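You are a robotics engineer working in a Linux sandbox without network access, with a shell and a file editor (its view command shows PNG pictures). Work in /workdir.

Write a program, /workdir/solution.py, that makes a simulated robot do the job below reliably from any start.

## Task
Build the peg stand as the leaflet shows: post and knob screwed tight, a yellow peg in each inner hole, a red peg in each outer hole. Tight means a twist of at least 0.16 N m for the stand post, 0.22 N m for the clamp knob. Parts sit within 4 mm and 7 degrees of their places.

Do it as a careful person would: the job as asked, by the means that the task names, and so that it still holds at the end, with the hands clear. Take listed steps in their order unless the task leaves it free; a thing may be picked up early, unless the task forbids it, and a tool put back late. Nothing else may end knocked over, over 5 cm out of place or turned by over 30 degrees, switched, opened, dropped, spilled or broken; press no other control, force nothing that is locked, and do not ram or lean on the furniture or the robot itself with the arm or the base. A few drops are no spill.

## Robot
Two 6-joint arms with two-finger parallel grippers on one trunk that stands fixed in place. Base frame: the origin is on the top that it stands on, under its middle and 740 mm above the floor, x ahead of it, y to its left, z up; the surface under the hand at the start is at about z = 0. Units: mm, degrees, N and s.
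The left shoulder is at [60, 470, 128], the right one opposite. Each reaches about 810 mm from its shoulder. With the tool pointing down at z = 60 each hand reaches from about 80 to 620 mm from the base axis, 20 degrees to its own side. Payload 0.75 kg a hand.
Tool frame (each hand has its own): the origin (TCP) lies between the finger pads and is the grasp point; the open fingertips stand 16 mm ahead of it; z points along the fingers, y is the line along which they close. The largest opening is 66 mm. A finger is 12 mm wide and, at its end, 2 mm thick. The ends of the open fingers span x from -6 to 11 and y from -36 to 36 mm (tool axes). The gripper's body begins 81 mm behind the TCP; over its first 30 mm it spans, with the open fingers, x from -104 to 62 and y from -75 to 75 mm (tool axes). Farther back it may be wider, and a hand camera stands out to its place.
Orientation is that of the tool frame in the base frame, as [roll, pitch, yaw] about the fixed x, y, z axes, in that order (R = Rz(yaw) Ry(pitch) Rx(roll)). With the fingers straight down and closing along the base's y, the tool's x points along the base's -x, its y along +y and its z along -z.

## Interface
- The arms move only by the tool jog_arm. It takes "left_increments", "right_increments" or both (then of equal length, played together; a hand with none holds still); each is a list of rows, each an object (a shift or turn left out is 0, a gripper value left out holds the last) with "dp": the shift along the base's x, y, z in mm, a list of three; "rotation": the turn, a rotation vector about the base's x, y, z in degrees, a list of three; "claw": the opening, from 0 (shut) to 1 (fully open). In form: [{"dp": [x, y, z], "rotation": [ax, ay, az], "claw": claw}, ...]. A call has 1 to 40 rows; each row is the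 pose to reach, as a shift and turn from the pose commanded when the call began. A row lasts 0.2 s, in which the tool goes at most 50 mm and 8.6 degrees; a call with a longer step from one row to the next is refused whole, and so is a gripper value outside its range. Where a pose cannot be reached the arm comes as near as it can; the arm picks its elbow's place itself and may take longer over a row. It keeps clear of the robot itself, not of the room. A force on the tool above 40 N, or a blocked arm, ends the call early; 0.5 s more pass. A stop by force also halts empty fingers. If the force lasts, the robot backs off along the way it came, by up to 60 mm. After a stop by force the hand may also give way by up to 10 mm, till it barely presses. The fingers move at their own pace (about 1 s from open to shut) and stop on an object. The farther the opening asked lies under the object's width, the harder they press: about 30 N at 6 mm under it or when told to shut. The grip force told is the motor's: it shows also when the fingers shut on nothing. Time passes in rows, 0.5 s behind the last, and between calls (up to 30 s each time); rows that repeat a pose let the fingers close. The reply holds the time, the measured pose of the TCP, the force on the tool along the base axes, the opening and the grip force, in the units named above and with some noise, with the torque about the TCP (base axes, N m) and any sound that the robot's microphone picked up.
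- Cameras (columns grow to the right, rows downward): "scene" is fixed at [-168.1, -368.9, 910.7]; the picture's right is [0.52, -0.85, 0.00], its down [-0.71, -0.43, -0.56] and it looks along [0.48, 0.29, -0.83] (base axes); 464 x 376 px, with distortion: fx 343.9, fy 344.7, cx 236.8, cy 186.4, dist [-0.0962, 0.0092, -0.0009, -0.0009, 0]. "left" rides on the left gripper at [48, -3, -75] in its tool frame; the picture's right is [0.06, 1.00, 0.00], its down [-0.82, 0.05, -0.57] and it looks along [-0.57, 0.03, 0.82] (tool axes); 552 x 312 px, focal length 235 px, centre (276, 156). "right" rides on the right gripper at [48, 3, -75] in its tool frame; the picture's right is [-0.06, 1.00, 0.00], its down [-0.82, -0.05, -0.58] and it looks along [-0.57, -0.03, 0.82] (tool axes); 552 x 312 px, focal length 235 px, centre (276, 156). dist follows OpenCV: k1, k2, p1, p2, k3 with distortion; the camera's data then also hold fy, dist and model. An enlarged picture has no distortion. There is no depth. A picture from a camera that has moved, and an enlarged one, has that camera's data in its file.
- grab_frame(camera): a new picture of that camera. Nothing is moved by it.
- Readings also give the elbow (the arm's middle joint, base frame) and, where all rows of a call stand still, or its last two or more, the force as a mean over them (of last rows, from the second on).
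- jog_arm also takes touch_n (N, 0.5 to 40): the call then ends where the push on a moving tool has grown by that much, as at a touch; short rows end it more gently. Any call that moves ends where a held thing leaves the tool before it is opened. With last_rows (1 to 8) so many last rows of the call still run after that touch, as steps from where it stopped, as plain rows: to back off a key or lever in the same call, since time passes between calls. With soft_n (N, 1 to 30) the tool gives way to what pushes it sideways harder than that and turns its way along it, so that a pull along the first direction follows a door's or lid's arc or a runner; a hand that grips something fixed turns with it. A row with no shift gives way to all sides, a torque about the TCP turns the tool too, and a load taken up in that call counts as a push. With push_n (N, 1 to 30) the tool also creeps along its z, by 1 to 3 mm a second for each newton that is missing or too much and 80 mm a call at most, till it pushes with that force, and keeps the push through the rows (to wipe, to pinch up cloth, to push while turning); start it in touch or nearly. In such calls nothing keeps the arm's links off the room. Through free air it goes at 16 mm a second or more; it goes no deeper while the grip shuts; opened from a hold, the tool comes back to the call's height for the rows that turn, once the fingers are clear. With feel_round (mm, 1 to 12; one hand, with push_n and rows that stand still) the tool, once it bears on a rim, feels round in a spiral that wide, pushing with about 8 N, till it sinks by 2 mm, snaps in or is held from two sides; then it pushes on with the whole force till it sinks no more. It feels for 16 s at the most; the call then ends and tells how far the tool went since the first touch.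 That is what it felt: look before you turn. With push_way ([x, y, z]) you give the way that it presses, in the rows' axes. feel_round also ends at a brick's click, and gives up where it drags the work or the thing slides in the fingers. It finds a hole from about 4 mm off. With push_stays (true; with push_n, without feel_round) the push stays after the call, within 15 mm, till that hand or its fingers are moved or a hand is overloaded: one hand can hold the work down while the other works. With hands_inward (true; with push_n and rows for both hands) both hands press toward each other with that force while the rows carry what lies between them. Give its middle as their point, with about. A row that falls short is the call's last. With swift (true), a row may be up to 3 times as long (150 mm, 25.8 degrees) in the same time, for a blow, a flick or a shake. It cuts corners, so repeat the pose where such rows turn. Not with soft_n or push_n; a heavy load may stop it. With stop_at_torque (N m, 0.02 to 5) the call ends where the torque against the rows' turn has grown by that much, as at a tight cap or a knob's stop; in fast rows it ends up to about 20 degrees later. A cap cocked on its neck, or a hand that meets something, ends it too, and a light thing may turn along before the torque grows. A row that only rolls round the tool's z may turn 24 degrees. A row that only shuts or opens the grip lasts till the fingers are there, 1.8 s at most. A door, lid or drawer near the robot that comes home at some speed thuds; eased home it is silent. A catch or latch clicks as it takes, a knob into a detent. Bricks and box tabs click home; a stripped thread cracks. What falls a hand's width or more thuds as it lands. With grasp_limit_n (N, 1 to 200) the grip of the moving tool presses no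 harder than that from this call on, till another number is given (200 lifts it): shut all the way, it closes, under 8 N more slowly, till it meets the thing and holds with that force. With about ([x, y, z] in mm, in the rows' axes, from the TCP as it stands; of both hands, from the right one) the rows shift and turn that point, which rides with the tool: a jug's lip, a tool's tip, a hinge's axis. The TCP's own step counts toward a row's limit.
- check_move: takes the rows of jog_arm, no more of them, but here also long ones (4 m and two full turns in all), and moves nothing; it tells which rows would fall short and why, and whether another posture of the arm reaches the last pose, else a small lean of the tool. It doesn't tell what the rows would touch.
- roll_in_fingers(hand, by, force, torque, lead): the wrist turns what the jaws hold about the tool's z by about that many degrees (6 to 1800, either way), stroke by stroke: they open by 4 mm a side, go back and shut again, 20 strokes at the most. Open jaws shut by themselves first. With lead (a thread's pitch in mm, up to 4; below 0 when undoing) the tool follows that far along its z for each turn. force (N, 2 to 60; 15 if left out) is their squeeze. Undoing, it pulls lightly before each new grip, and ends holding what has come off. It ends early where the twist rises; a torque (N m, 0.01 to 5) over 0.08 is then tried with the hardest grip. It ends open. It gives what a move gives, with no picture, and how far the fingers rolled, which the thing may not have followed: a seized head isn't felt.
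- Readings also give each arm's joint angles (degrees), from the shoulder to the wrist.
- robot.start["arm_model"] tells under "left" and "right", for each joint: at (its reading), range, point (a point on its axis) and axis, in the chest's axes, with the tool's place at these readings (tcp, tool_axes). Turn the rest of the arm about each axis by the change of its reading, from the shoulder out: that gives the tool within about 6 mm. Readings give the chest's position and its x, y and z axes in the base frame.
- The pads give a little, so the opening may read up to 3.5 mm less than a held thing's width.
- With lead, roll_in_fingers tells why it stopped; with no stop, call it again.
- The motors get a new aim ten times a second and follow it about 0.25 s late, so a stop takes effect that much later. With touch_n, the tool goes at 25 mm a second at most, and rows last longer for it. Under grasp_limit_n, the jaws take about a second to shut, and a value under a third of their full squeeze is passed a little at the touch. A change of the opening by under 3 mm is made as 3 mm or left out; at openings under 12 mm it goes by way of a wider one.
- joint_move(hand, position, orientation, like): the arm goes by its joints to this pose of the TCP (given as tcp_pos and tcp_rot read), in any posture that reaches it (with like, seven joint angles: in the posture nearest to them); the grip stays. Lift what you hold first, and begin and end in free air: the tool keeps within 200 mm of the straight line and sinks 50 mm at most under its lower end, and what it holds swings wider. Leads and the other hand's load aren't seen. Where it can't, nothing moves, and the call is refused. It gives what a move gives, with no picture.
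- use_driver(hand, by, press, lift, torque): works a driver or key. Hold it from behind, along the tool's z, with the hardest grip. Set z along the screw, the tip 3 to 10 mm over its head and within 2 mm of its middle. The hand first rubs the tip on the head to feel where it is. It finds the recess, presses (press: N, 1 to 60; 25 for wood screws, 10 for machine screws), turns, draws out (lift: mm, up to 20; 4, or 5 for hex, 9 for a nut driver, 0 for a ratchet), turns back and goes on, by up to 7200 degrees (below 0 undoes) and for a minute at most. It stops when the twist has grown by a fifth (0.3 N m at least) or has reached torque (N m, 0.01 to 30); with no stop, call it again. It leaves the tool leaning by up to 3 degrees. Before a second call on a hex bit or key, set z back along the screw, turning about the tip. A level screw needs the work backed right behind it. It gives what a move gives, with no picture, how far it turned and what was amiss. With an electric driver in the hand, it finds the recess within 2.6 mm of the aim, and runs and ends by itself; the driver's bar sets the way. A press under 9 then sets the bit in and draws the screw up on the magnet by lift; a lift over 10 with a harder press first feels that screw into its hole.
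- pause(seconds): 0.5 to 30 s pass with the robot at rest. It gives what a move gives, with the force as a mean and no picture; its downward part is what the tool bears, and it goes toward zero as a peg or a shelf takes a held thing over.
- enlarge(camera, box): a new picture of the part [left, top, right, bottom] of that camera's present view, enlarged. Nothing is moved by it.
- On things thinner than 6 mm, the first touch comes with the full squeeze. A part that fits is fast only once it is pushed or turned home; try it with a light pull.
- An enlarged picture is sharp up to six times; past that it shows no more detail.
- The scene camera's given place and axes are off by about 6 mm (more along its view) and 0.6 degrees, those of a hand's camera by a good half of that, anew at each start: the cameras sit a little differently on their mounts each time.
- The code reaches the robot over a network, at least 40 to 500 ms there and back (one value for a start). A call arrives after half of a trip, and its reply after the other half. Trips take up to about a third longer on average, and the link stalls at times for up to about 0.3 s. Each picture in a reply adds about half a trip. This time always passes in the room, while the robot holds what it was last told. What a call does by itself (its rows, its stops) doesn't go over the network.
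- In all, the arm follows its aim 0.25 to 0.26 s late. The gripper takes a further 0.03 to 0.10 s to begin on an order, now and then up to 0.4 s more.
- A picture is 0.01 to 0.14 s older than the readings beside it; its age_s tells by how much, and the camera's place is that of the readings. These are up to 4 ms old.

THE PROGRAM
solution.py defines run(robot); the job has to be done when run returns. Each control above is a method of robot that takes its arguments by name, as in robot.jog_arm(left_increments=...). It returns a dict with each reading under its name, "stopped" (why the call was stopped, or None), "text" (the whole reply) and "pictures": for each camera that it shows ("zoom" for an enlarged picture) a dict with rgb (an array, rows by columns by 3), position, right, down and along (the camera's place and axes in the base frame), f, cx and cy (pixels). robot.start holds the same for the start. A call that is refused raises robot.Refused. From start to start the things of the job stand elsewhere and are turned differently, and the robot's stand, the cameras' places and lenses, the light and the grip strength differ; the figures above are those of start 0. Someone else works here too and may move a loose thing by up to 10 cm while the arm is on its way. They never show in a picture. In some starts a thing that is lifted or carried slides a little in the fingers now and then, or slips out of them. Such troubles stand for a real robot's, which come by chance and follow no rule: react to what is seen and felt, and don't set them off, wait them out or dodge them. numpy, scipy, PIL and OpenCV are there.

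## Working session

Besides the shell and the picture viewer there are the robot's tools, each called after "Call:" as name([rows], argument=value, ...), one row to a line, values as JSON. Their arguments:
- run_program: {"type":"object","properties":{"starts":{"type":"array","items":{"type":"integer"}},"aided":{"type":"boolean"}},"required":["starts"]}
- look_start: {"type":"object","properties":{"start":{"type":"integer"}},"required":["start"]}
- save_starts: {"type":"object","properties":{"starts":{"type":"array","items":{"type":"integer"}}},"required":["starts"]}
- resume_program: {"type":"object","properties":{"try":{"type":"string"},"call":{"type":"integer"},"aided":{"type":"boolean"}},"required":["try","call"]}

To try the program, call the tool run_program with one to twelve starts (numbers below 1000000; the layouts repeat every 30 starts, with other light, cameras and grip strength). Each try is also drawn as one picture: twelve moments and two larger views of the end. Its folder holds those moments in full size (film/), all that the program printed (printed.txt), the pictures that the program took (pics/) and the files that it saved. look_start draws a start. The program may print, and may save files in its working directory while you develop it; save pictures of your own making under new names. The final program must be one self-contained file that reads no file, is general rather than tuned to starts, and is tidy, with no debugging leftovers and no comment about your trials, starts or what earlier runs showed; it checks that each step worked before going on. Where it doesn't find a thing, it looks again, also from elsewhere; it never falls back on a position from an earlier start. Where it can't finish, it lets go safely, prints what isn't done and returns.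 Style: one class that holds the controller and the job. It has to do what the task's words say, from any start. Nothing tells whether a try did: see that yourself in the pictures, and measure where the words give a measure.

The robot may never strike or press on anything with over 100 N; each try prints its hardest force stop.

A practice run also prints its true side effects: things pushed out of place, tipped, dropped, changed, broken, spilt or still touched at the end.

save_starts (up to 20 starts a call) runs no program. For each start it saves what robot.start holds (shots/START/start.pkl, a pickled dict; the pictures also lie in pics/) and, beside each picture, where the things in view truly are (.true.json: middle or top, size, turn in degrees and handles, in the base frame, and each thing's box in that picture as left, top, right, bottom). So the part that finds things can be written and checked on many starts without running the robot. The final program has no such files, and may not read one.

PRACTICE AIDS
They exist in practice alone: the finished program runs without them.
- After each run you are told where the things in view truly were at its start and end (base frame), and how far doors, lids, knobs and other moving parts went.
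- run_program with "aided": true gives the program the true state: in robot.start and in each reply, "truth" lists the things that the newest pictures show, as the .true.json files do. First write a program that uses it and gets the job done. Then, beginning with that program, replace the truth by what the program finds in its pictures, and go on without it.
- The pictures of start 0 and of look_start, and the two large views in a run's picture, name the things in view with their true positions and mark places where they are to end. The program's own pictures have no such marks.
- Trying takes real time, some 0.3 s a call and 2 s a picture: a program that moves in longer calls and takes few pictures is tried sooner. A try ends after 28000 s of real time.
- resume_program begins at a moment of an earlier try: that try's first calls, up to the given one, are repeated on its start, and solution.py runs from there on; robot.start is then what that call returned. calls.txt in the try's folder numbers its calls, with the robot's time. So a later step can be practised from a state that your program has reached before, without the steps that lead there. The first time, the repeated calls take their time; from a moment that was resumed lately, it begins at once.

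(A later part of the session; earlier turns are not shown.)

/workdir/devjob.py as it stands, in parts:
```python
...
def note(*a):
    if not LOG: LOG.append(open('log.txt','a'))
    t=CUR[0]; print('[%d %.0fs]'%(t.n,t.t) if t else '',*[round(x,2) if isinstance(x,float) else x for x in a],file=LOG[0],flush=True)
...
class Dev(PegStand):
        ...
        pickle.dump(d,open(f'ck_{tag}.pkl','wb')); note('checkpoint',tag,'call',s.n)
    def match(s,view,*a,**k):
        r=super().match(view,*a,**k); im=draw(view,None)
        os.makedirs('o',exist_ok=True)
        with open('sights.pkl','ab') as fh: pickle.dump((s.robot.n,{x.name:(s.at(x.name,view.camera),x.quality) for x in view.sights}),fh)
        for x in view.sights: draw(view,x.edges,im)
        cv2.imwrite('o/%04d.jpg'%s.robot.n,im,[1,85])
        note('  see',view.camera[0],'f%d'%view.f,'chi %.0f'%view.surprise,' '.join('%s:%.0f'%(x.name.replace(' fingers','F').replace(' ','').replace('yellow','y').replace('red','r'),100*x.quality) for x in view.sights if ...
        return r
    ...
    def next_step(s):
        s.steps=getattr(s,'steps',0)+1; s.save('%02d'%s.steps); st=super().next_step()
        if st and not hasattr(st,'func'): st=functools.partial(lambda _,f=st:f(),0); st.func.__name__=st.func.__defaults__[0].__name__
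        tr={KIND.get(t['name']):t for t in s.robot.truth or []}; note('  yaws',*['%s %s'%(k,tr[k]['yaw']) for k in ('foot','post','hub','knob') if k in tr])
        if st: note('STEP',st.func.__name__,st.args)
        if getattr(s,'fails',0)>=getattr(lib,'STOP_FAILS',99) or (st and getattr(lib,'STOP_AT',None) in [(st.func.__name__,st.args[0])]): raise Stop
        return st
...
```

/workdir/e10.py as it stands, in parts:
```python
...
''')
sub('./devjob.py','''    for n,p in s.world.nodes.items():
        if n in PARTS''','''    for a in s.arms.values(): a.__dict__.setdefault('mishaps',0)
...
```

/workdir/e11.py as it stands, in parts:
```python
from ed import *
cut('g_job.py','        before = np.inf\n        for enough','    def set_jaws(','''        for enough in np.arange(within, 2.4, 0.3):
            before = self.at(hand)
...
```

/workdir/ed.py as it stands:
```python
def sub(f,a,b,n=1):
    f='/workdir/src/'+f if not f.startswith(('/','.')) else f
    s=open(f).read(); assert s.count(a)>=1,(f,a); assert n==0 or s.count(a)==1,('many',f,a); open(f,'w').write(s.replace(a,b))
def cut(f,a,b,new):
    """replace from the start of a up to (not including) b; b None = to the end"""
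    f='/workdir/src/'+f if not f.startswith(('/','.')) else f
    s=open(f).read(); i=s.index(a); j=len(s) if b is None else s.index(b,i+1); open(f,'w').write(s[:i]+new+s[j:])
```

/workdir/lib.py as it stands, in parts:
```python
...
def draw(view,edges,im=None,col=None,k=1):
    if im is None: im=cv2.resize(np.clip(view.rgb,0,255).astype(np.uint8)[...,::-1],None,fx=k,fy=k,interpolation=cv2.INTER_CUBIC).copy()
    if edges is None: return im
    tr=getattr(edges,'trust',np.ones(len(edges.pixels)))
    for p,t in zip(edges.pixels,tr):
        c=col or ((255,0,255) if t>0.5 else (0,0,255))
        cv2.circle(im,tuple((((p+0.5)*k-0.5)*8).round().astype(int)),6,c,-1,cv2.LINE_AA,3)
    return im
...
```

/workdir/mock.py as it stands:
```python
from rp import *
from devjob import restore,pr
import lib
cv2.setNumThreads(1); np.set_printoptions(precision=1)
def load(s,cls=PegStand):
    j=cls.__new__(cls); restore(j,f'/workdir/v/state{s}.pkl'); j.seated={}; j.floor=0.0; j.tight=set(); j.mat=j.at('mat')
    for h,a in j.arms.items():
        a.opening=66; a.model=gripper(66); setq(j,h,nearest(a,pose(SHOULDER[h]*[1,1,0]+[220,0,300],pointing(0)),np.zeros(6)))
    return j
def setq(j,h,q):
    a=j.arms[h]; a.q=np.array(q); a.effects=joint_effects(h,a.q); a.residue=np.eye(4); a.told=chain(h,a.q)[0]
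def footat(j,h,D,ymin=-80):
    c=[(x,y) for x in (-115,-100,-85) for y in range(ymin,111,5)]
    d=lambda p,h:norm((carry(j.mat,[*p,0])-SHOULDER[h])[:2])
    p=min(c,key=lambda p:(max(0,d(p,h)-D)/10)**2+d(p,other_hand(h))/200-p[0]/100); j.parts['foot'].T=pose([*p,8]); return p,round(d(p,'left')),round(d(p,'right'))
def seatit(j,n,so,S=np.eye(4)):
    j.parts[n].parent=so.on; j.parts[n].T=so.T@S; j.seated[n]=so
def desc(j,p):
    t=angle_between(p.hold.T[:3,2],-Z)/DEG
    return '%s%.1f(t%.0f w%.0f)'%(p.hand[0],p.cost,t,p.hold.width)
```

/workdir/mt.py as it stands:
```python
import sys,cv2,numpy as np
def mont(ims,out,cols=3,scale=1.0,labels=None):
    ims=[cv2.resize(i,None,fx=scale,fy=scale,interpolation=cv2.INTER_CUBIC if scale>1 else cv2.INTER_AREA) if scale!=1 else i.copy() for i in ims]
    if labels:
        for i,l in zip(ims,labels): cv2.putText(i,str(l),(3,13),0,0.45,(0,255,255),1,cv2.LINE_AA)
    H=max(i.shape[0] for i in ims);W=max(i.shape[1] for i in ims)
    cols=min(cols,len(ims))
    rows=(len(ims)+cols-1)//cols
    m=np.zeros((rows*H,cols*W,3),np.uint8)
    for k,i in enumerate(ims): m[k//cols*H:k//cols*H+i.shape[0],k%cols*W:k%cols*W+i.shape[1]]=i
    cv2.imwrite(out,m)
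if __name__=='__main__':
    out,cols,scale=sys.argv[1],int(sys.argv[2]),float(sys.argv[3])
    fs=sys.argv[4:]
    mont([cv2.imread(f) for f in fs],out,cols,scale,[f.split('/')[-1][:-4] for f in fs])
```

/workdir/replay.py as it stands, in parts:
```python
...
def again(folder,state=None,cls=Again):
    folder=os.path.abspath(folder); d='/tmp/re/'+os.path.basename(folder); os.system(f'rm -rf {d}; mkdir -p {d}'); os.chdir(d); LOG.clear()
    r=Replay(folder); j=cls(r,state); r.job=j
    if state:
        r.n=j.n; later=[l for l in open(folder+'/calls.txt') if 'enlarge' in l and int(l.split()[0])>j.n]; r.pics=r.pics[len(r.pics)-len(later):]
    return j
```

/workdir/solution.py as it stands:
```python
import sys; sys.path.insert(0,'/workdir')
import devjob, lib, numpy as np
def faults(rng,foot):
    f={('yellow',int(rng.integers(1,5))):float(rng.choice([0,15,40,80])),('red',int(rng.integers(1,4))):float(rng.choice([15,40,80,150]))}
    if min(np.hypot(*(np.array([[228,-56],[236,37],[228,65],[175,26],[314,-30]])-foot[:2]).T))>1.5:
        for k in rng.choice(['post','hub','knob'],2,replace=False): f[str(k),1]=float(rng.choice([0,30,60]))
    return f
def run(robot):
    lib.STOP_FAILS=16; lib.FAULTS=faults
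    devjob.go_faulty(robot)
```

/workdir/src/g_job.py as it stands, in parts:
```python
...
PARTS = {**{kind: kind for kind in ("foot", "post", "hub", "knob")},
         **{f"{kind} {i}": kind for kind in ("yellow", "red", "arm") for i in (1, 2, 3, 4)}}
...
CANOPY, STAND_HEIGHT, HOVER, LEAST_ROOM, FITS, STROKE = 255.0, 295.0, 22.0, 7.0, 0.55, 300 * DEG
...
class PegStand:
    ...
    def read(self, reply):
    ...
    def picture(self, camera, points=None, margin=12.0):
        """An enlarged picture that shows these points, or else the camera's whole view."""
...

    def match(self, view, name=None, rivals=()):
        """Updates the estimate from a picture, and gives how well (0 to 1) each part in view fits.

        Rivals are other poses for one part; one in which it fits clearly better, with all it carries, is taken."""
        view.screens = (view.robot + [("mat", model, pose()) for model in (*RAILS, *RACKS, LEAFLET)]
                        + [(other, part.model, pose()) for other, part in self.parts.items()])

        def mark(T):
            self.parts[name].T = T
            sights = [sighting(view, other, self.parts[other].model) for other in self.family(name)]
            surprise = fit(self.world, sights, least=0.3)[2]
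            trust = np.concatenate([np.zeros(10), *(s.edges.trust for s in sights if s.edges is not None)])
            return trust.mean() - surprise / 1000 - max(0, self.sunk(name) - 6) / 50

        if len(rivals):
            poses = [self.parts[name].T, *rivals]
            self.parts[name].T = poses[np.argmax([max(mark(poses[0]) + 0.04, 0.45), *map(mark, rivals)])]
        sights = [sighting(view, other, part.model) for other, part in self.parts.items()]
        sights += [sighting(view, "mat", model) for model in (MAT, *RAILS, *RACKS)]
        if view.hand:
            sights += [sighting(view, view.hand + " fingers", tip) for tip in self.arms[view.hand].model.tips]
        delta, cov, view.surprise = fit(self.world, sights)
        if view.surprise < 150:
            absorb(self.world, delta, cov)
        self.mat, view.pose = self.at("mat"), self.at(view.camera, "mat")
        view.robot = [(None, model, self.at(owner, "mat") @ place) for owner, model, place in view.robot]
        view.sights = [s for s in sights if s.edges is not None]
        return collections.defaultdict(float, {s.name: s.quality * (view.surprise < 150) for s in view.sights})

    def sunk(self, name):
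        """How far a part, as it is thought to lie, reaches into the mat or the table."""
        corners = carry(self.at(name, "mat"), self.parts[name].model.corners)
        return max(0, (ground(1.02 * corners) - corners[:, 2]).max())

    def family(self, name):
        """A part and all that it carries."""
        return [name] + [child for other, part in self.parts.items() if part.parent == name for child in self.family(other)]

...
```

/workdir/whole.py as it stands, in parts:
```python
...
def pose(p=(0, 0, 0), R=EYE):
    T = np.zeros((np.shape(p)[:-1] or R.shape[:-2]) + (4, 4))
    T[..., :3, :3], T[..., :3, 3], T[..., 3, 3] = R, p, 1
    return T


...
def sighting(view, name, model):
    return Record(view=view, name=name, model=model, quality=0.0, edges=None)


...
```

View /workdir/v/m.png

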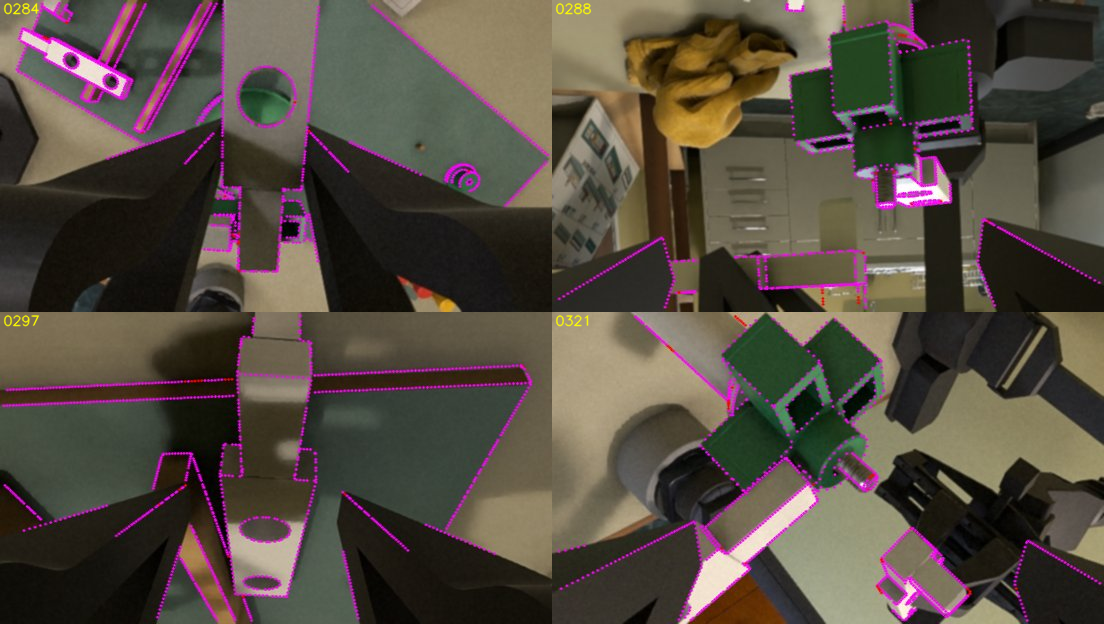

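```bash
cd /workdir && cat replay.py; cat t40.py; cat lib.py | head -30
```

```text
"""offline replay of a run's readings and pictures through the present code"""
from devjob import *
import devjob
from PIL import Image
def loadall(f):
    out=[]
    with open(f,'rb') as fh:
        while True:
            try: out.append(pickle.load(fh))
            except EOFError: return out
class End(BaseException): pass
class Replay:
    replay=True
    class Refused(Exception): pass
    def __init__(s,folder):
        st=int(folder.split('start')[1].strip('/')); f=folder+'/start.pkl'
        s.start=pickle.load(open(f if os.path.exists(f) else f'/workdir/shots/{st}/start.pkl','rb'))
        s.calls={c[0]:c for c in loadall(folder+'/calls.pkl')}; s.pics=sorted(glob.glob(folder+'/pics/*_zoom.png'),key=lambda f:int(os.path.basename(f).split('_')[0]))
        s.n=min(s.calls)-1 if min(s.calls)>3 else 0; s.last=s.start; s.job=None
    def step(s):
        if s.n+1 in s.calls: s.n+=1; s.last={**s.calls[s.n][3],'text':''}
        if s.job: s.job.robot.n=s.n
        return s.last
    def jog_arm(s,**k): return s.step()
    joint_move=pause=jog_arm
    def enlarge(s,**k):
        while s.n+1 in s.calls: s.job.read(s.step())
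        if not s.pics: raise End
        s.n+=1; s.job.robot.n=s.n; f=s.pics.pop(0); p=json.load(open(f[:-3]+'json')); p['rgb']=np.array(Image.open(f).convert('RGB'))
        return {'pictures':{'zoom':p},'text':'','time_s':s.last['time_s']}
class Again(Dev):
    def travel(s,h,goal):
        r=s.robot.r
        while r.n+1 in r.calls:
            c=r.calls[r.n+1]; k=c[2]; mine=k.get('hand')==h or (h+'_increments' in k and 'claw' not in k[h+'_increments'][0])
            if not mine: break
            s.read(r.step())
            if np.abs(s.arms[h].q-goal).max()<2*DEG: break
def again(folder,state=None,cls=Again):
    folder=os.path.abspath(folder); d='/tmp/re/'+os.path.basename(folder); os.system(f'rm -rf {d}; mkdir -p {d}'); os.chdir(d); LOG.clear()
    r=Replay(folder); j=cls(r,state); r.job=j
    if state:
        r.n=j.n; later=[l for l in open(folder+'/calls.txt') if 'enlarge' in l and int(l.split()[0])>j.n]; r.pics=r.pics[len(r.pics)-len(later):]
    return j
from replay import *
class A(Again):
    def see_fingers(s,v):
        T=s.world.nodes[v.camera].T; t=time.process_time(); r=super().see_fingers(v); print(' ',v.hand,r,(inverse(T)@s.world.nodes[v.camera].T)[:3,3],'cpu %.1f'%(time.process_time()-t),end=''); return r
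    def recognise(s,*a): pass
    def seek(s,*a): pass
    def match(s,v,*a):
        r=super().match(v,*a)
        if v.hand: s.qs.append(int(100*r[v.hand+' fingers']))
        return r
for f in sys.argv[1:]:
    os.chdir('/workdir'); j=again('runs/'+f,cls=A); j.qs=[]; print(f,end='')
    j.survey(); print(j.qs,*[(j.at(h+' camera',h+' fingers')-j.arms[h].mount)[:3,3] for h in HANDS])
import glob,pickle,json,sys,os,time
_src=''.join(open(_f).read() for _f in sorted(glob.glob('/workdir/src/[a-z]_*.py')))
try:
    if open('/workdir/whole.py').read()!=_src: raise OSError
except OSError: open('/workdir/whole.py','w').write(_src)
exec(compile(_src,'/workdir/whole.py','exec'))
from mt import mont
def draw(view,edges,im=None,col=None,k=1):
    if im is None: im=cv2.resize(np.clip(view.rgb,0,255).astype(np.uint8)[...,::-1],None,fx=k,fy=k,interpolation=cv2.INTER_CUBIC).copy()
    if edges is None: return im
    tr=getattr(edges,'trust',np.ones(len(edges.pixels)))
    for p,t in zip(edges.pixels,tr):
        c=col or ((255,0,255) if t>0.5 else (0,0,255))
        cv2.circle(im,tuple((((p+0.5)*k-0.5)*8).round().astype(int)),6,c,-1,cv2.LINE_AA,3)
    return im
def doubt(world, name, within, point=(0, 0, 0)):
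    """The covariance of a frame's point and turn against another frame, in the base's axes."""
    T, G = locate(world, name)
    J = adjoint(pose(-carry(T, point))) @ (G - locate(world, within)[1])
    return J @ world.cov @ J.T
```

```bash
cd /workdir && cat > e12.py <<'E'
from ed import *
cut('g_job.py','    def match(self, view','        sights = [sighting(view, other, part.model) for other, part in self.parts.items()]','''    def rate(self, view, name, T):
        """Tries a pose for a part with all it carries: how well it fits a picture, and on how many points of its edges."""
        self.parts[name].T = T
        sights = [sighting(view, other, self.parts[other].model) for other in self.family(name)]
        surprise = fit(self.world, sights, least=0.3)[2]
        trust = np.concatenate([np.zeros(10), *(s.edges.trust for s in sights if s.edges is not None)])
        return Record(T=T, mark=trust.mean() - surprise / 1000 - max(0, self.sunk(name) - 6) / 50, support=trust.sum())

    def match(self, view, name=None, rivals=()):
        """Updates the estimate from a picture, and gives how well (0 to 1) each part in view fits.

        Rivals are other poses for one part; one that clearly explains the picture better is taken."""
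        view.screens = (view.robot + [("mat", model, pose()) for model in (*RAILS, *RACKS, LEAFLET)]
                        + [(other, part.model, pose()) for other, part in self.parts.items()])
        if len(rivals):
            present, *others = (self.rate(view, name, T) for T in [self.parts[name].T, *rivals])
            better = [other for other in others if other.mark > max(present.mark + 0.04, 0.45)
                      and (other.support > 1.02 * present.support or present.mark < FITS)]
            self.parts[name].T = max(better, key=lambda other: other.mark, default=present).T
''')
sub('./devjob.py','''    def match(s,view,*a,**k):
        r=super().match(view,*a,**k); im=draw(view,None)
''','''    def rate(s,view,n,T):
        r=super().rate(view,n,T); view.rates.append(r); return r
    def match(s,view,*a,**k):
        view.rates=[]; r=super().match(view,*a,**k); im=draw(view,None)
        if view.rates:
            p,*o=view.rates; i=int(np.argmax([x.mark for x in o]))
            if o[i].mark>p.mark+0.02: note('  RIVAL',a[0],i,'of',len(o),'mark %.2f -> %.2f support %.0f -> %.0f'%(p.mark,o[i].mark,p.support,o[i].support))
''')
E
python e12.py; cat > t45.py <<'E'
from replay import *
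import re
for a in sys.argv[1:]:
    f,n=a.split(':'); n=int(n); os.chdir('/workdir')
    cks=[(int(m[2]),m[1]) for m in re.finditer(r'checkpoint (\d+) call (\d+)',open(f'runs/{f}/log.txt').read())]
    c=max(k for k in cks if k[0]<n)
    j=again('runs/'+f,f'/workdir/runs/{f}/ck_{c[1]}.pkl'); m0=j.match
    def match(*a,**k):
        r=m0(*a,**k)
        if j.robot.n>=n: raise End
        return r
    j.match=match
    try: PegStand.next_step(j)()
    except End: pass
    except Trouble as e: print('trouble',e)
    print(a); os.system(f"grep '^\\[{n} ' log.txt | cut -c1-150")
E
export OMP_NUM_THREADS=1; python t45.py 046_start128:288 046_start128:321; python - <<'E'
import glob,re
for f in sorted(glob.glob('/workdir/runs/04[136]*/log.txt')):
    last={}
    for l in open(f):
        m=re.match(r'\[(\d+) \d+s\] +(arm \d) true.*dtilt (\S+)',l)
        if m:
            d=abs(float(m[3]))>40
            if m[2] in last and d!=last[m[2]] or m[2] not in last and d: print(f[14:-8],m[1],m[2],m[3],end=' | ')
            last[m[2]]=d
E
```

```text
043_start97 306 arm 3 -83.6 | 043_start97 315 arm 3 -0.9 | 046_start128 288 arm 1 178.3 | 046_start128 321 arm 1 -0.3 | 046_start135 319 arm 3 -80.9 | 046_start135 326 arm 3 -1.0 | Traceback (most recent call last):
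  File "/workdir/t45.py", line 7, in <module>
    j=again('runs/'+f,f'/workdir/runs/{f}/ck_{c[1]}.pkl'); m0=j.match
  File "/workdir/replay.py", line 41, in again
    r=Replay(folder); j=cls(r,state); r.job=j
  File "/workdir/replay.py", line 17, in __init__
    s.start=pickle.load(open(f if os.path.exists(f) else f'/workdir/shots/{st}/start.pkl','rb'))
                        ~~~~^^^^^^^^^^^^^^^^^^^^^^^^^^^^^^^^^^^^^^^^^^^^^^^^^^^^^^^^^^^^^^^^^^^
FileNotFoundError: [Errno 2] No such file or directory: '/workdir/shots/128/start.pkl'
```

```bash
cd /workdir && sed -i "s|f'/workdir/shots/{st}/start.pkl'|f'/workdir/shots/{st if os.path.exists(f\"/workdir/shots/{st}\") else st%30}/start.pkl'|" replay.py; export OMP_NUM_THREADS=1; python t45.py 046_start128:288 046_start128:321 2>&1 | tail -20; ./lg 046_start135 314 326 150 | grep -v "jaws"; ./lg 043_start97 304 315 150 | grep -v jaws
```

```text
[288 511s]   RIVAL arm 1 0 of 1 mark 0.68 -> 0.72 support 135 -> 142
[288 511s]   see r f485 chi 13 arm1:78 arm2:88 arm4:84 post:76 hub:87 rightF:87 rightF:86 mat []
[321 582s]   RIVAL arm 1 0 of 1 mark 0.50 -> 0.77 support 127 -> 179
[321 582s]   see l f452 chi 21 arm1:81 arm4:87 post:70 hub:86 leftF:82 leftF:87 mat []
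046_start128:288
046_start128:321
[314 514s] see r f733 chi 1 post:77 hub:88 mat []
[314 514s] hub true [295. 102. 251.] tilt 0 yaw 117 err [2.3 -1.1 0.7] dtilt 0.3
[314 514s] post true [295. 102. 157.] tilt 0 yaw 21 err [2.7 -1. 0.5] dtilt 0.4 | tip [-0.5 -0.3 0.5] lean [-0.4 -0.3] sd [0.6 0.8 0.4]
[314 514s] yaws foot -29.0 post 21.0 hub 117.0 knob 103.0
[314 514s] STEP fit_part ('arm',)
[314 514s] PICK arm 3 left cost 0.8 w 27 T [89.4 0. 5.1] tilt 10
[315 520s] travel r park [-7.6 -22.7 98.9 -1.2 106.3 -6.8] calls 1 miss 2.6 cpu 0.1
[318 528s] travel l pick [-10.4 22. 90.1 -17.6 61.3 78.5] calls 2 miss 4.5 cpu 0.1
[319 528s] see l f373 chi 3 arm1:81 arm3:31 mat [86, 78]
[319 528s] arm 3 true [483. 284. 22.] tilt 90 yaw 24 err [47. 8.7 -7.] dtilt -80.9
[319 528s] TROUBLE the arm 3 is not where it was ['fit_part', 'pick', 'pick', 'pick', 'lose']
[320 528s] see s f437 chi 2 foot:81 knob:85 y1:80 y2:83 y3:83 y4:79 r1:83 r2:81 r3:82 r4:80 arm1:73 arm2:77 arm4:73 post:84 hub:80 mat [83, 88, 82, 85
[321 528s] see s f1217 chi 8 foot:83 arm1:86 arm2:87 arm4:87 post:86 hub:87 mat [86, 86, 83]
[321 528s] yaws foot -29.0 post 21.0 hub 117.0 knob 103.0
[321 528s] STEP seek ('arm 3', array([137.4, 275.9]))
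[322 535s] travel l look_down [-27.5 11.4 57.7 11.2 92.2 156.1] calls 1 miss 20.0 cpu 0.0
[323 535s] see l f392 chi 2 arm1:81 arm2:82 mat [85, 67, 85]
[323 535s] yaws foot -29.0 post 21.0 hub 117.0 knob 103.0
[323 535s] STEP fit_part ('arm',)
[323 535s] PICK arm 3 left cost 1.3 w 11.3 T [88.7 -7.2 -6.] tilt 10
[325 541s] travel l pick [-18.1 38. 62. -4.7 93.4 139.9] calls 1 miss 7.8 cpu 0.0
[326 541s] see l f364 chi 2 arm1:84 arm3:86 mat [80, 88, 85]
[326 541s] arm 3 true [483. 284. 22.] tilt 90 yaw 24 err [4.7 1.4 0.8] dtilt -1.0
[305 512s] travel l pick [-1.9 -26.6 146. -28.7 62.4 101.5] calls 1 miss 4.1 cpu 0.1
[306 512s] see l f383 chi 5 foot:72 arm3:12 mat [80, 86, 59]
[306 512s] arm 3 true [316. 373. 33.] tilt 87 yaw -81 err [-79.9 -35.8 -6.8] dtilt -83.6
[306 512s] TROUBLE the arm 3 is not where it was ['fit_part', 'pick', 'pick', 'pick', 'lose']
[307 512s] see s f481 chi 5 foot:80 post:84 knob:87 y1:75 y2:76 y3:78 y4:73 r1:75 r2:77 r3:75 r4:76 arm1:88 arm2:86 arm4:79 hub:71 mat [83, 82, 78, 81
[308 512s] see s f1069 chi 18 foot:79 post:85 r1:81 arm1:87 arm2:87 arm4:89 hub:78 mat [86, 83, 80]
[308 512s] yaws foot 42.0 post 156.0 hub 29.0 knob 123.0
[308 512s] STEP seek ('arm 3', array([-133. , 284.8]))
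[310 522s] travel l look_down [-4.3 -31.2 101. -25.1 106.5 -102.4] calls 2 miss 7.2 cpu 0.1
[311 522s] see l f392 chi 1 mat [83, 86, 79]
[311 522s] yaws foot 42.0 post 156.0 hub 29.0 knob 123.0
[311 522s] STEP fit_part ('arm',)
[311 522s] PICK arm 3 left cost 0.0 w 11.3 T [47.8 5.3 -6.] tilt 150
[314 533s] travel l pick [-27.4 -3.9 124.3 8.8 70.1 49.2] calls 2 miss 4.8 cpu 0.1
[315 533s] see l f262 chi 1 arm3:86 mat [82, 84, 87]
[315 533s] arm 3 true [316. 373. 33.] tilt 87 yaw -81 err [-2.1 1.7 -0.3] dtilt -0.9
```

```bash
cd /workdir && cat > e13.py <<'E'
from ed import *
cut('g_job.py','    def rate(self, view','        sights = [sighting(view, other, part.model) for other, part in self.parts.items()]','''    def rate(self, view, name, T):
        """Tries a pose for a part with all it carries, and marks how well that fits a picture."""
        self.parts[name].T = T
        sights = [sighting(view, other, self.parts[other].model) for other in self.family(name)]
        surprise = fit(self.world, sights, least=0.3)[2]
        trust = np.concatenate([np.zeros(10), *(s.edges.trust for s in sights if s.edges is not None)])
        return trust.mean() - surprise / 1000 - max(0, self.sunk(name) - 6) / 50

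    def match(self, view, name=None, rivals=()):
        """Updates the estimate from a picture, and gives how well (0 to 1) each part in view fits.

        Rivals are other poses for one part; one in which it fits clearly better is taken."""
        view.screens = (view.robot + [("mat", model, pose()) for model in (*RAILS, *RACKS, LEAFLET)]
                        + [(other, part.model, pose()) for other, part in self.parts.items()])
        if len(rivals):
            poses, margin = [self.parts[name].T, *rivals], 0.09 if PARTS[name] == "arm" else 0.04
            present, *marks = (self.rate(view, name, T) for T in poses)
            self.parts[name].T = poses[np.argmax([max(present + margin, 0.45), *marks])]
''')
cut('./devjob.py','            p,*o=view.rates','        os.makedirs','''            p,*o=view.rates; i=int(np.argmax(o))
            if o[i]>p+0.03: note('  RIVAL',a[0],i,'of',len(o),'mark %.2f -> %.2f'%(p,o[i]))
''')
E
python e13.py; export OMP_NUM_THREADS=1; python t45.py 046_start128:288 2>&1 | tail -20; ./lg 046_start91 713 769 170 | grep -v "jaws\|see s\|yaws" | head -70
```

```text
[288 511s]   RIVAL arm 1 0 of 1 mark 0.68 -> 0.72
[288 511s]   see r f485 chi 12 arm1:71 arm2:88 arm4:84 post:76 hub:87 rightF:87 rightF:86 mat []
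046_start128:288
[713 1384s] see r f392 chi 1 r2:89 r3:65 mat [78, 87, 85]
[713 1384s] STEP fit_part ('yellow',)
[713 1384s] PICK yellow 1 right cost 1.0 w 25 T [-10.6 -2.8 82.] tilt 60
[716 1394s] travel r pick [20.7 0.2 127.2 -4. 80.4 -42.2] calls 2 miss 6.3 cpu 0.1
[717 1394s] see r f614 chi 4 y1:80 mat []
[717 1394s] yellow 1 true [208. -458. 10.] tilt 84 yaw -9 err [-5.2 -0.9 -3.1] dtilt 1.9
[718 1396s] glide r [-9.9 -9.2 -32.8] err [0.8 0.8 0.5] [0.2 0. -0.1] F [0.3 0. 2.2] 
[719 1396s] see r f504 chi 1 y1:78 mat []
[719 1396s] yellow 1 true [208. -458. 10.] tilt 84 yaw -9 err [-5.1 -0.6 -2.4] dtilt 1.6
[720 1399s] glide r [-11.8 -3.5 -15.6] err [0.4 -0.6 0.4] [-0.3 -0. 0.1] F [1.4 -1.6 5.3] 
[722 1402s] glide r [0. 0. 60.] err [0.3 0.1 1.2] [-0.2 0.3 -0.2] F [0.2 0.6 -4.7] 
[723 1402s] see r f414 chi 4 y1:75 mat [66]
[723 1402s] yellow 1 true [208. -458. 72.] tilt 85 yaw -11 err [-4.5 -1.5 -1.5] dtilt 1.2
[723 1402s] picked, slip [-0.8 -0.9 -0.2] [0.6 0.9 0.9]
[723 1402s] INSERT yellow 1 right arm 3 0 cost 0.6
[726 1412s] travel r insert [71.1 -16.7 99.8 -41.9 48.7 46.1] calls 3 miss 5.5 cpu 0.2
[727 1412s] see r f407 chi 2 y4:87 arm4:80 y1:75 mat []
[727 1412s] yellow 1 true [301. -105. 323.] tilt 2 yaw 1 err [-2.2 -2.4 1.2] dtilt -0.6
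[729 1419s] travel l watch [-62. 10.6 66.5 -12.8 57. 15.5] calls 1 miss 6.3 cpu 0.1
[730 1419s] see l f464 chi 10 r2:78 arm1:89 arm3:78 arm4:84 knob:85 y1:85 mat [78, 84]
[730 1419s] yellow 1 true [301. -105. 323.] tilt 2 yaw 1 err [-0.8 -3.1 -0.3] dtilt -0.4
[730 1419s] arm 3 true [300. -109. 252.] tilt 1 yaw -71 err [-1.5 -1.7 -0.] dtilt 0.3 | tip [3.8 -0.8 79.3] lean [-1.2 1.2] sd [0.6 1.7 0.7]
[730 1419s] TROUBLE the yellow 1 lies otherwise in the hand than planned ['fit_part', 'insert', 'insert', 'measure']
[733 1421s] STEP fit_part ('yellow',)
[733 1421s] INSERT yellow 1 right arm 3 0 cost 0.2
[734 1428s] travel l park [9.5 -25. 100.7 -2.4 103.6 10.2] calls 1 miss 3.7 cpu 0.1
[738 1439s] travel r insert [32.1 10. 68.1 60.5 98.1 -85.9] calls 4 miss 5.3 cpu 0.2
[739 1439s] see r f412 chi 11 y2:84 y3:85 y4:86 arm1:88 arm2:89 arm4:84 knob:87 y1:67 mat []
[739 1439s] yellow 1 true [298. -107. 327.] tilt 2 yaw 92 err [-1.5 -0.6 0.8] dtilt -1.5
[742 1449s] travel l watch [-40.9 18.5 60.3 -54.5 73. 127.2] calls 2 miss 10.6 cpu 0.1
[743 1449s] see l f559 chi 42 y4:82 r2:84 r4:81 arm3:85 arm4:88 knob:86 y1:78 mat [86]
[743 1449s] yellow 1 true [298. -107. 327.] tilt 2 yaw 92 err [-1.2 -0.3 1.2] dtilt -0.7
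[743 1449s] arm 3 true [300. -109. 252.] tilt 1 yaw -71 err [-1.1 -1.6 -0.1] dtilt 0.2 | tip [-1.6 1.7 84.9] lean [1. 0.4] sd [0.6 0.8 0.3]
[743 1449s] TROUBLE the yellow 1 lies otherwise in the hand than planned ['fit_part', 'insert', 'insert', 'measure']
[746 1451s] STEP fit_part ('yellow',)
[746 1451s] INSERT yellow 1 right arm 3 0 cost 0.5
[748 1461s] travel l park [9.4 -25.1 100.9 -2.2 103.5 10.1] calls 2 miss 5.2 cpu 0.1
[752 1473s] travel r insert [70.8 -16.2 99. -40.3 49.4 45.5] calls 4 miss 4.1 cpu 0.2
[753 1473s] see r f406 chi 3 y4:87 arm4:80 y1:73 mat []
[753 1473s] yellow 1 true [298. -105. 324.] tilt 2 yaw 1 err [-0.9 -1.3 1.4] dtilt -0.2
[755 1480s] travel l watch [-61.9 10.5 66.6 -12.8 56.9 15.5] calls 1 miss 8.4 cpu 0.1
[756 1480s] see l f475 chi 7 r2:82 arm3:78 knob:86 y1:83 mat [79, 87, 85]
[756 1480s] yellow 1 true [298. -105. 324.] tilt 2 yaw 1 err [-0.3 -1.9 -0.3] dtilt -1.4
[756 1480s] arm 3 true [300. -109. 252.] tilt 1 yaw -71 err [-1.8 -1.8 -0.] dtilt 0.2 | tip [1. 1.4 80.4] lean [-0.2 0.7] sd [0.6 1.8 0.8]
[756 1480s] TROUBLE the yellow 1 lies otherwise in the hand than planned ['fit_part', 'insert', 'insert', 'measure']
[759 1482s] STEP put_aside ('right',)
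[760 1489s] travel l park [9.4 -25. 100.7 -2.4 103.6 10.1] calls 1 miss 6.7 cpu 0.1
[764 1507s] travel r bring [-14.4 14. 126.6 52.5 95.5 116.] calls 4 miss 1.3 cpu 0.4
[765 1507s] see r f414 chi 12 y3:79 r2:66 r4:79 arm1:74 y1:67 mat [72]
[765 1507s] yellow 1 true [330. -332. 106.] tilt 82 yaw 138 err [-4.9 -1.1 1.3] dtilt 1.9
[765 1507s] PUT DOWN right [33.9 -282.3 12.] [0. -83. 60.]
[766 1509s] glide r [0.1 0.4 -49.8] err [-1.9 -0.6 1.2] [0.1 0.2 0.1] F [0.1 -1.5 2.] push
[767 1511s] glide r [1.9 0.6 -11.7] err [-0.9 0.8 0.6] [0.2 0.3 -0.1] F [-4.6 -0.3 3.8] push
[769 1515s] glide r [17.7 -49.1 17.3] err [0.2 0.3 0.1] [0. 0.2 0.1] F [-4.3 2.7 1.6] 
[769 1515s] STEP seek ('yellow 1', array([15., -315.]))
```

```bash
cd /workdir && for a in "046_start107 270 284" "046_start135 369 390" "046_start141 273 292" "046_start146 208 225"; do echo "== $a"; ./lg $a 190 | grep "PICK\|picked\|travel l\|<jo\|TROUBLE\|jaws l 0\|heard\|glide l \[0. 0. 60"; done
```

```text
== 046_start107 270 284
[270 489s] PICK arm 1 left cost 0.0 w 27 T [44.7 0. 1.2] tilt 10
[275 505s] travel l pick [-22.4 21.8 89.4 16.6 74.5 -109.9] calls 2 miss 4.4 cpu 0.1
[280 510s] jaws l 0 -> 25.9 32.2
[281 513s] <jog_arm> stopped in row 5 (left hand): the held thing left the tool; the commanded pose is now the measured one stopped in row 5 (left hand): the held thing left the tool; the co
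[281 513s] glide l [0. 0. 60.] err [1.5 -0.5 -25.] [0.1 0.1 0.] F [-1.6 0. 0.2] 
[282 513s] jaws l 0 -> 0.0 25.8
[282 513s] TROUBLE the arm 1 is not where it was ['fit_part', 'pick', 'pick', 'pick', 'check_hold', 'lose']
== 046_start135 369 390
[369 595s] PICK arm 1 left cost 0.1 w 27 T [86.8 0. 0.8] tilt 30
[381 619s] travel l pick [-13.2 28.3 82.9 -18.6 96.7 158.1] calls 9 miss 4.1 cpu 0.6
[386 624s] jaws l 0 -> 25.7 33.3
[387 627s] <jog_arm> stopped in row 8 (left hand): the held thing left the tool; the commanded pose is now the measured one stopped in row 8 (left hand): the held thing left the tool; the co
[387 627s] glide l [0. 0. 60.] err [-0.6 0.2 -0.8] [0.3 0.2 0.3] F [-1.2 1. 0.3] 
[388 628s] jaws l 0 -> 0.0 24.9
[388 628s] TROUBLE the arm 1 is not where it was ['fit_part', 'pick', 'pick', 'pick', 'check_hold', 'lose']
== 046_start141 273 292
[273 449s] PICK arm 1 left cost 0.0 w 11.3 T [46.8 -6.1 -6.] tilt 20
[278 464s] travel l pick [-27.5 14.6 102.4 23.7 53.5 102.2] calls 3 miss 7.6 cpu 0.1
[283 469s] jaws l 0 -> 7.2 32.3
[284 471s] glide l [0. 0. 60.] err [-0.2 -0.8 0.7] [-0.1 0.1 -0.] F [0.6 -0.7 -4.1] 
[286 472s] jaws l 0 -> 7.2 32.5
[287 472s] picked, slip [-4.3 -3.3 -0.] [24.3 -31.8 -0.1]
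[289 482s] <jog_arm> stopped in row 5 (left hand): the held thing left the tool; the commanded pose is now the measured one stopped in row 5 (left hand): the held thing left the tool; the co
[289 482s] TROUBLE the left arm was stopped on its way ['fit_part', 'regrip', 'bring', 'travel', 'travel', '<genexpr>', 'swing', 'swing']
[290 482s] jaws l 0 -> 0.0 25.4
== 046_start146 208 225
[208 370s] PICK arm 4 left cost 0.3 w 27 T [90.5 0. -19.5] tilt 180
[212 383s] travel l pick [-36.1 33.3 69.5 2.7 78.3 113.9] calls 2 miss 4.9 cpu 0.1
[219 391s] jaws l 0 -> 25.8 33.1
[220 393s] glide l [0. 0. 60.] err [-1.2 -0.1 -3.8] [-0.1 0.3 -0.2] F [-0.4 -0.7 -4.2] 
[221 393s] picked, slip [-0.1 0. -0.3] [-0. 0.4 -0.7]
[222 402s] <jog_arm> stopped in row 12 (left hand): the held thing left the tool; the commanded pose is now the measured one stopped in row 12 (left hand): the held thing left the tool; the 
[222 402s] TROUBLE the left arm was stopped on its way ['fit_part', 'regrip', 'bring', 'travel', 'travel', '<genexpr>', 'swing', 'swing']
[223 403s] jaws l 0 -> 0.0 24.0
```

```bash
cd /workdir && python -c "import lib" && export OMP_NUM_THREADS=1 && timeout 300 python t11.py 13 | cut -c1-300 && ./mk "" 12 && cat solution.py
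```

```text
13 slide Al0.0(t0 w27) down slide Pr0.0(t90) >0.0 screw Hl0.1(t20 w58) >0.2 Al1.4(t170 w27) Ar0.0(t30 w27) >0.1 Al0.0(t30 w27) >0.2 Al0.0(t20 w27) >0.1 Al0.0(t10 w27) >0.0 Kr0.0(t40 w32) >0.0 screw slide . . . . . . . . | sim 1345 pics 181 cpu 31
import sys; sys.path.insert(0,'/workdir')
import devjob, lib
def run(robot):
    lib.STOP_FAILS=12; lib.STOP_AT=None
    devjob.go(robot, state=None)
```

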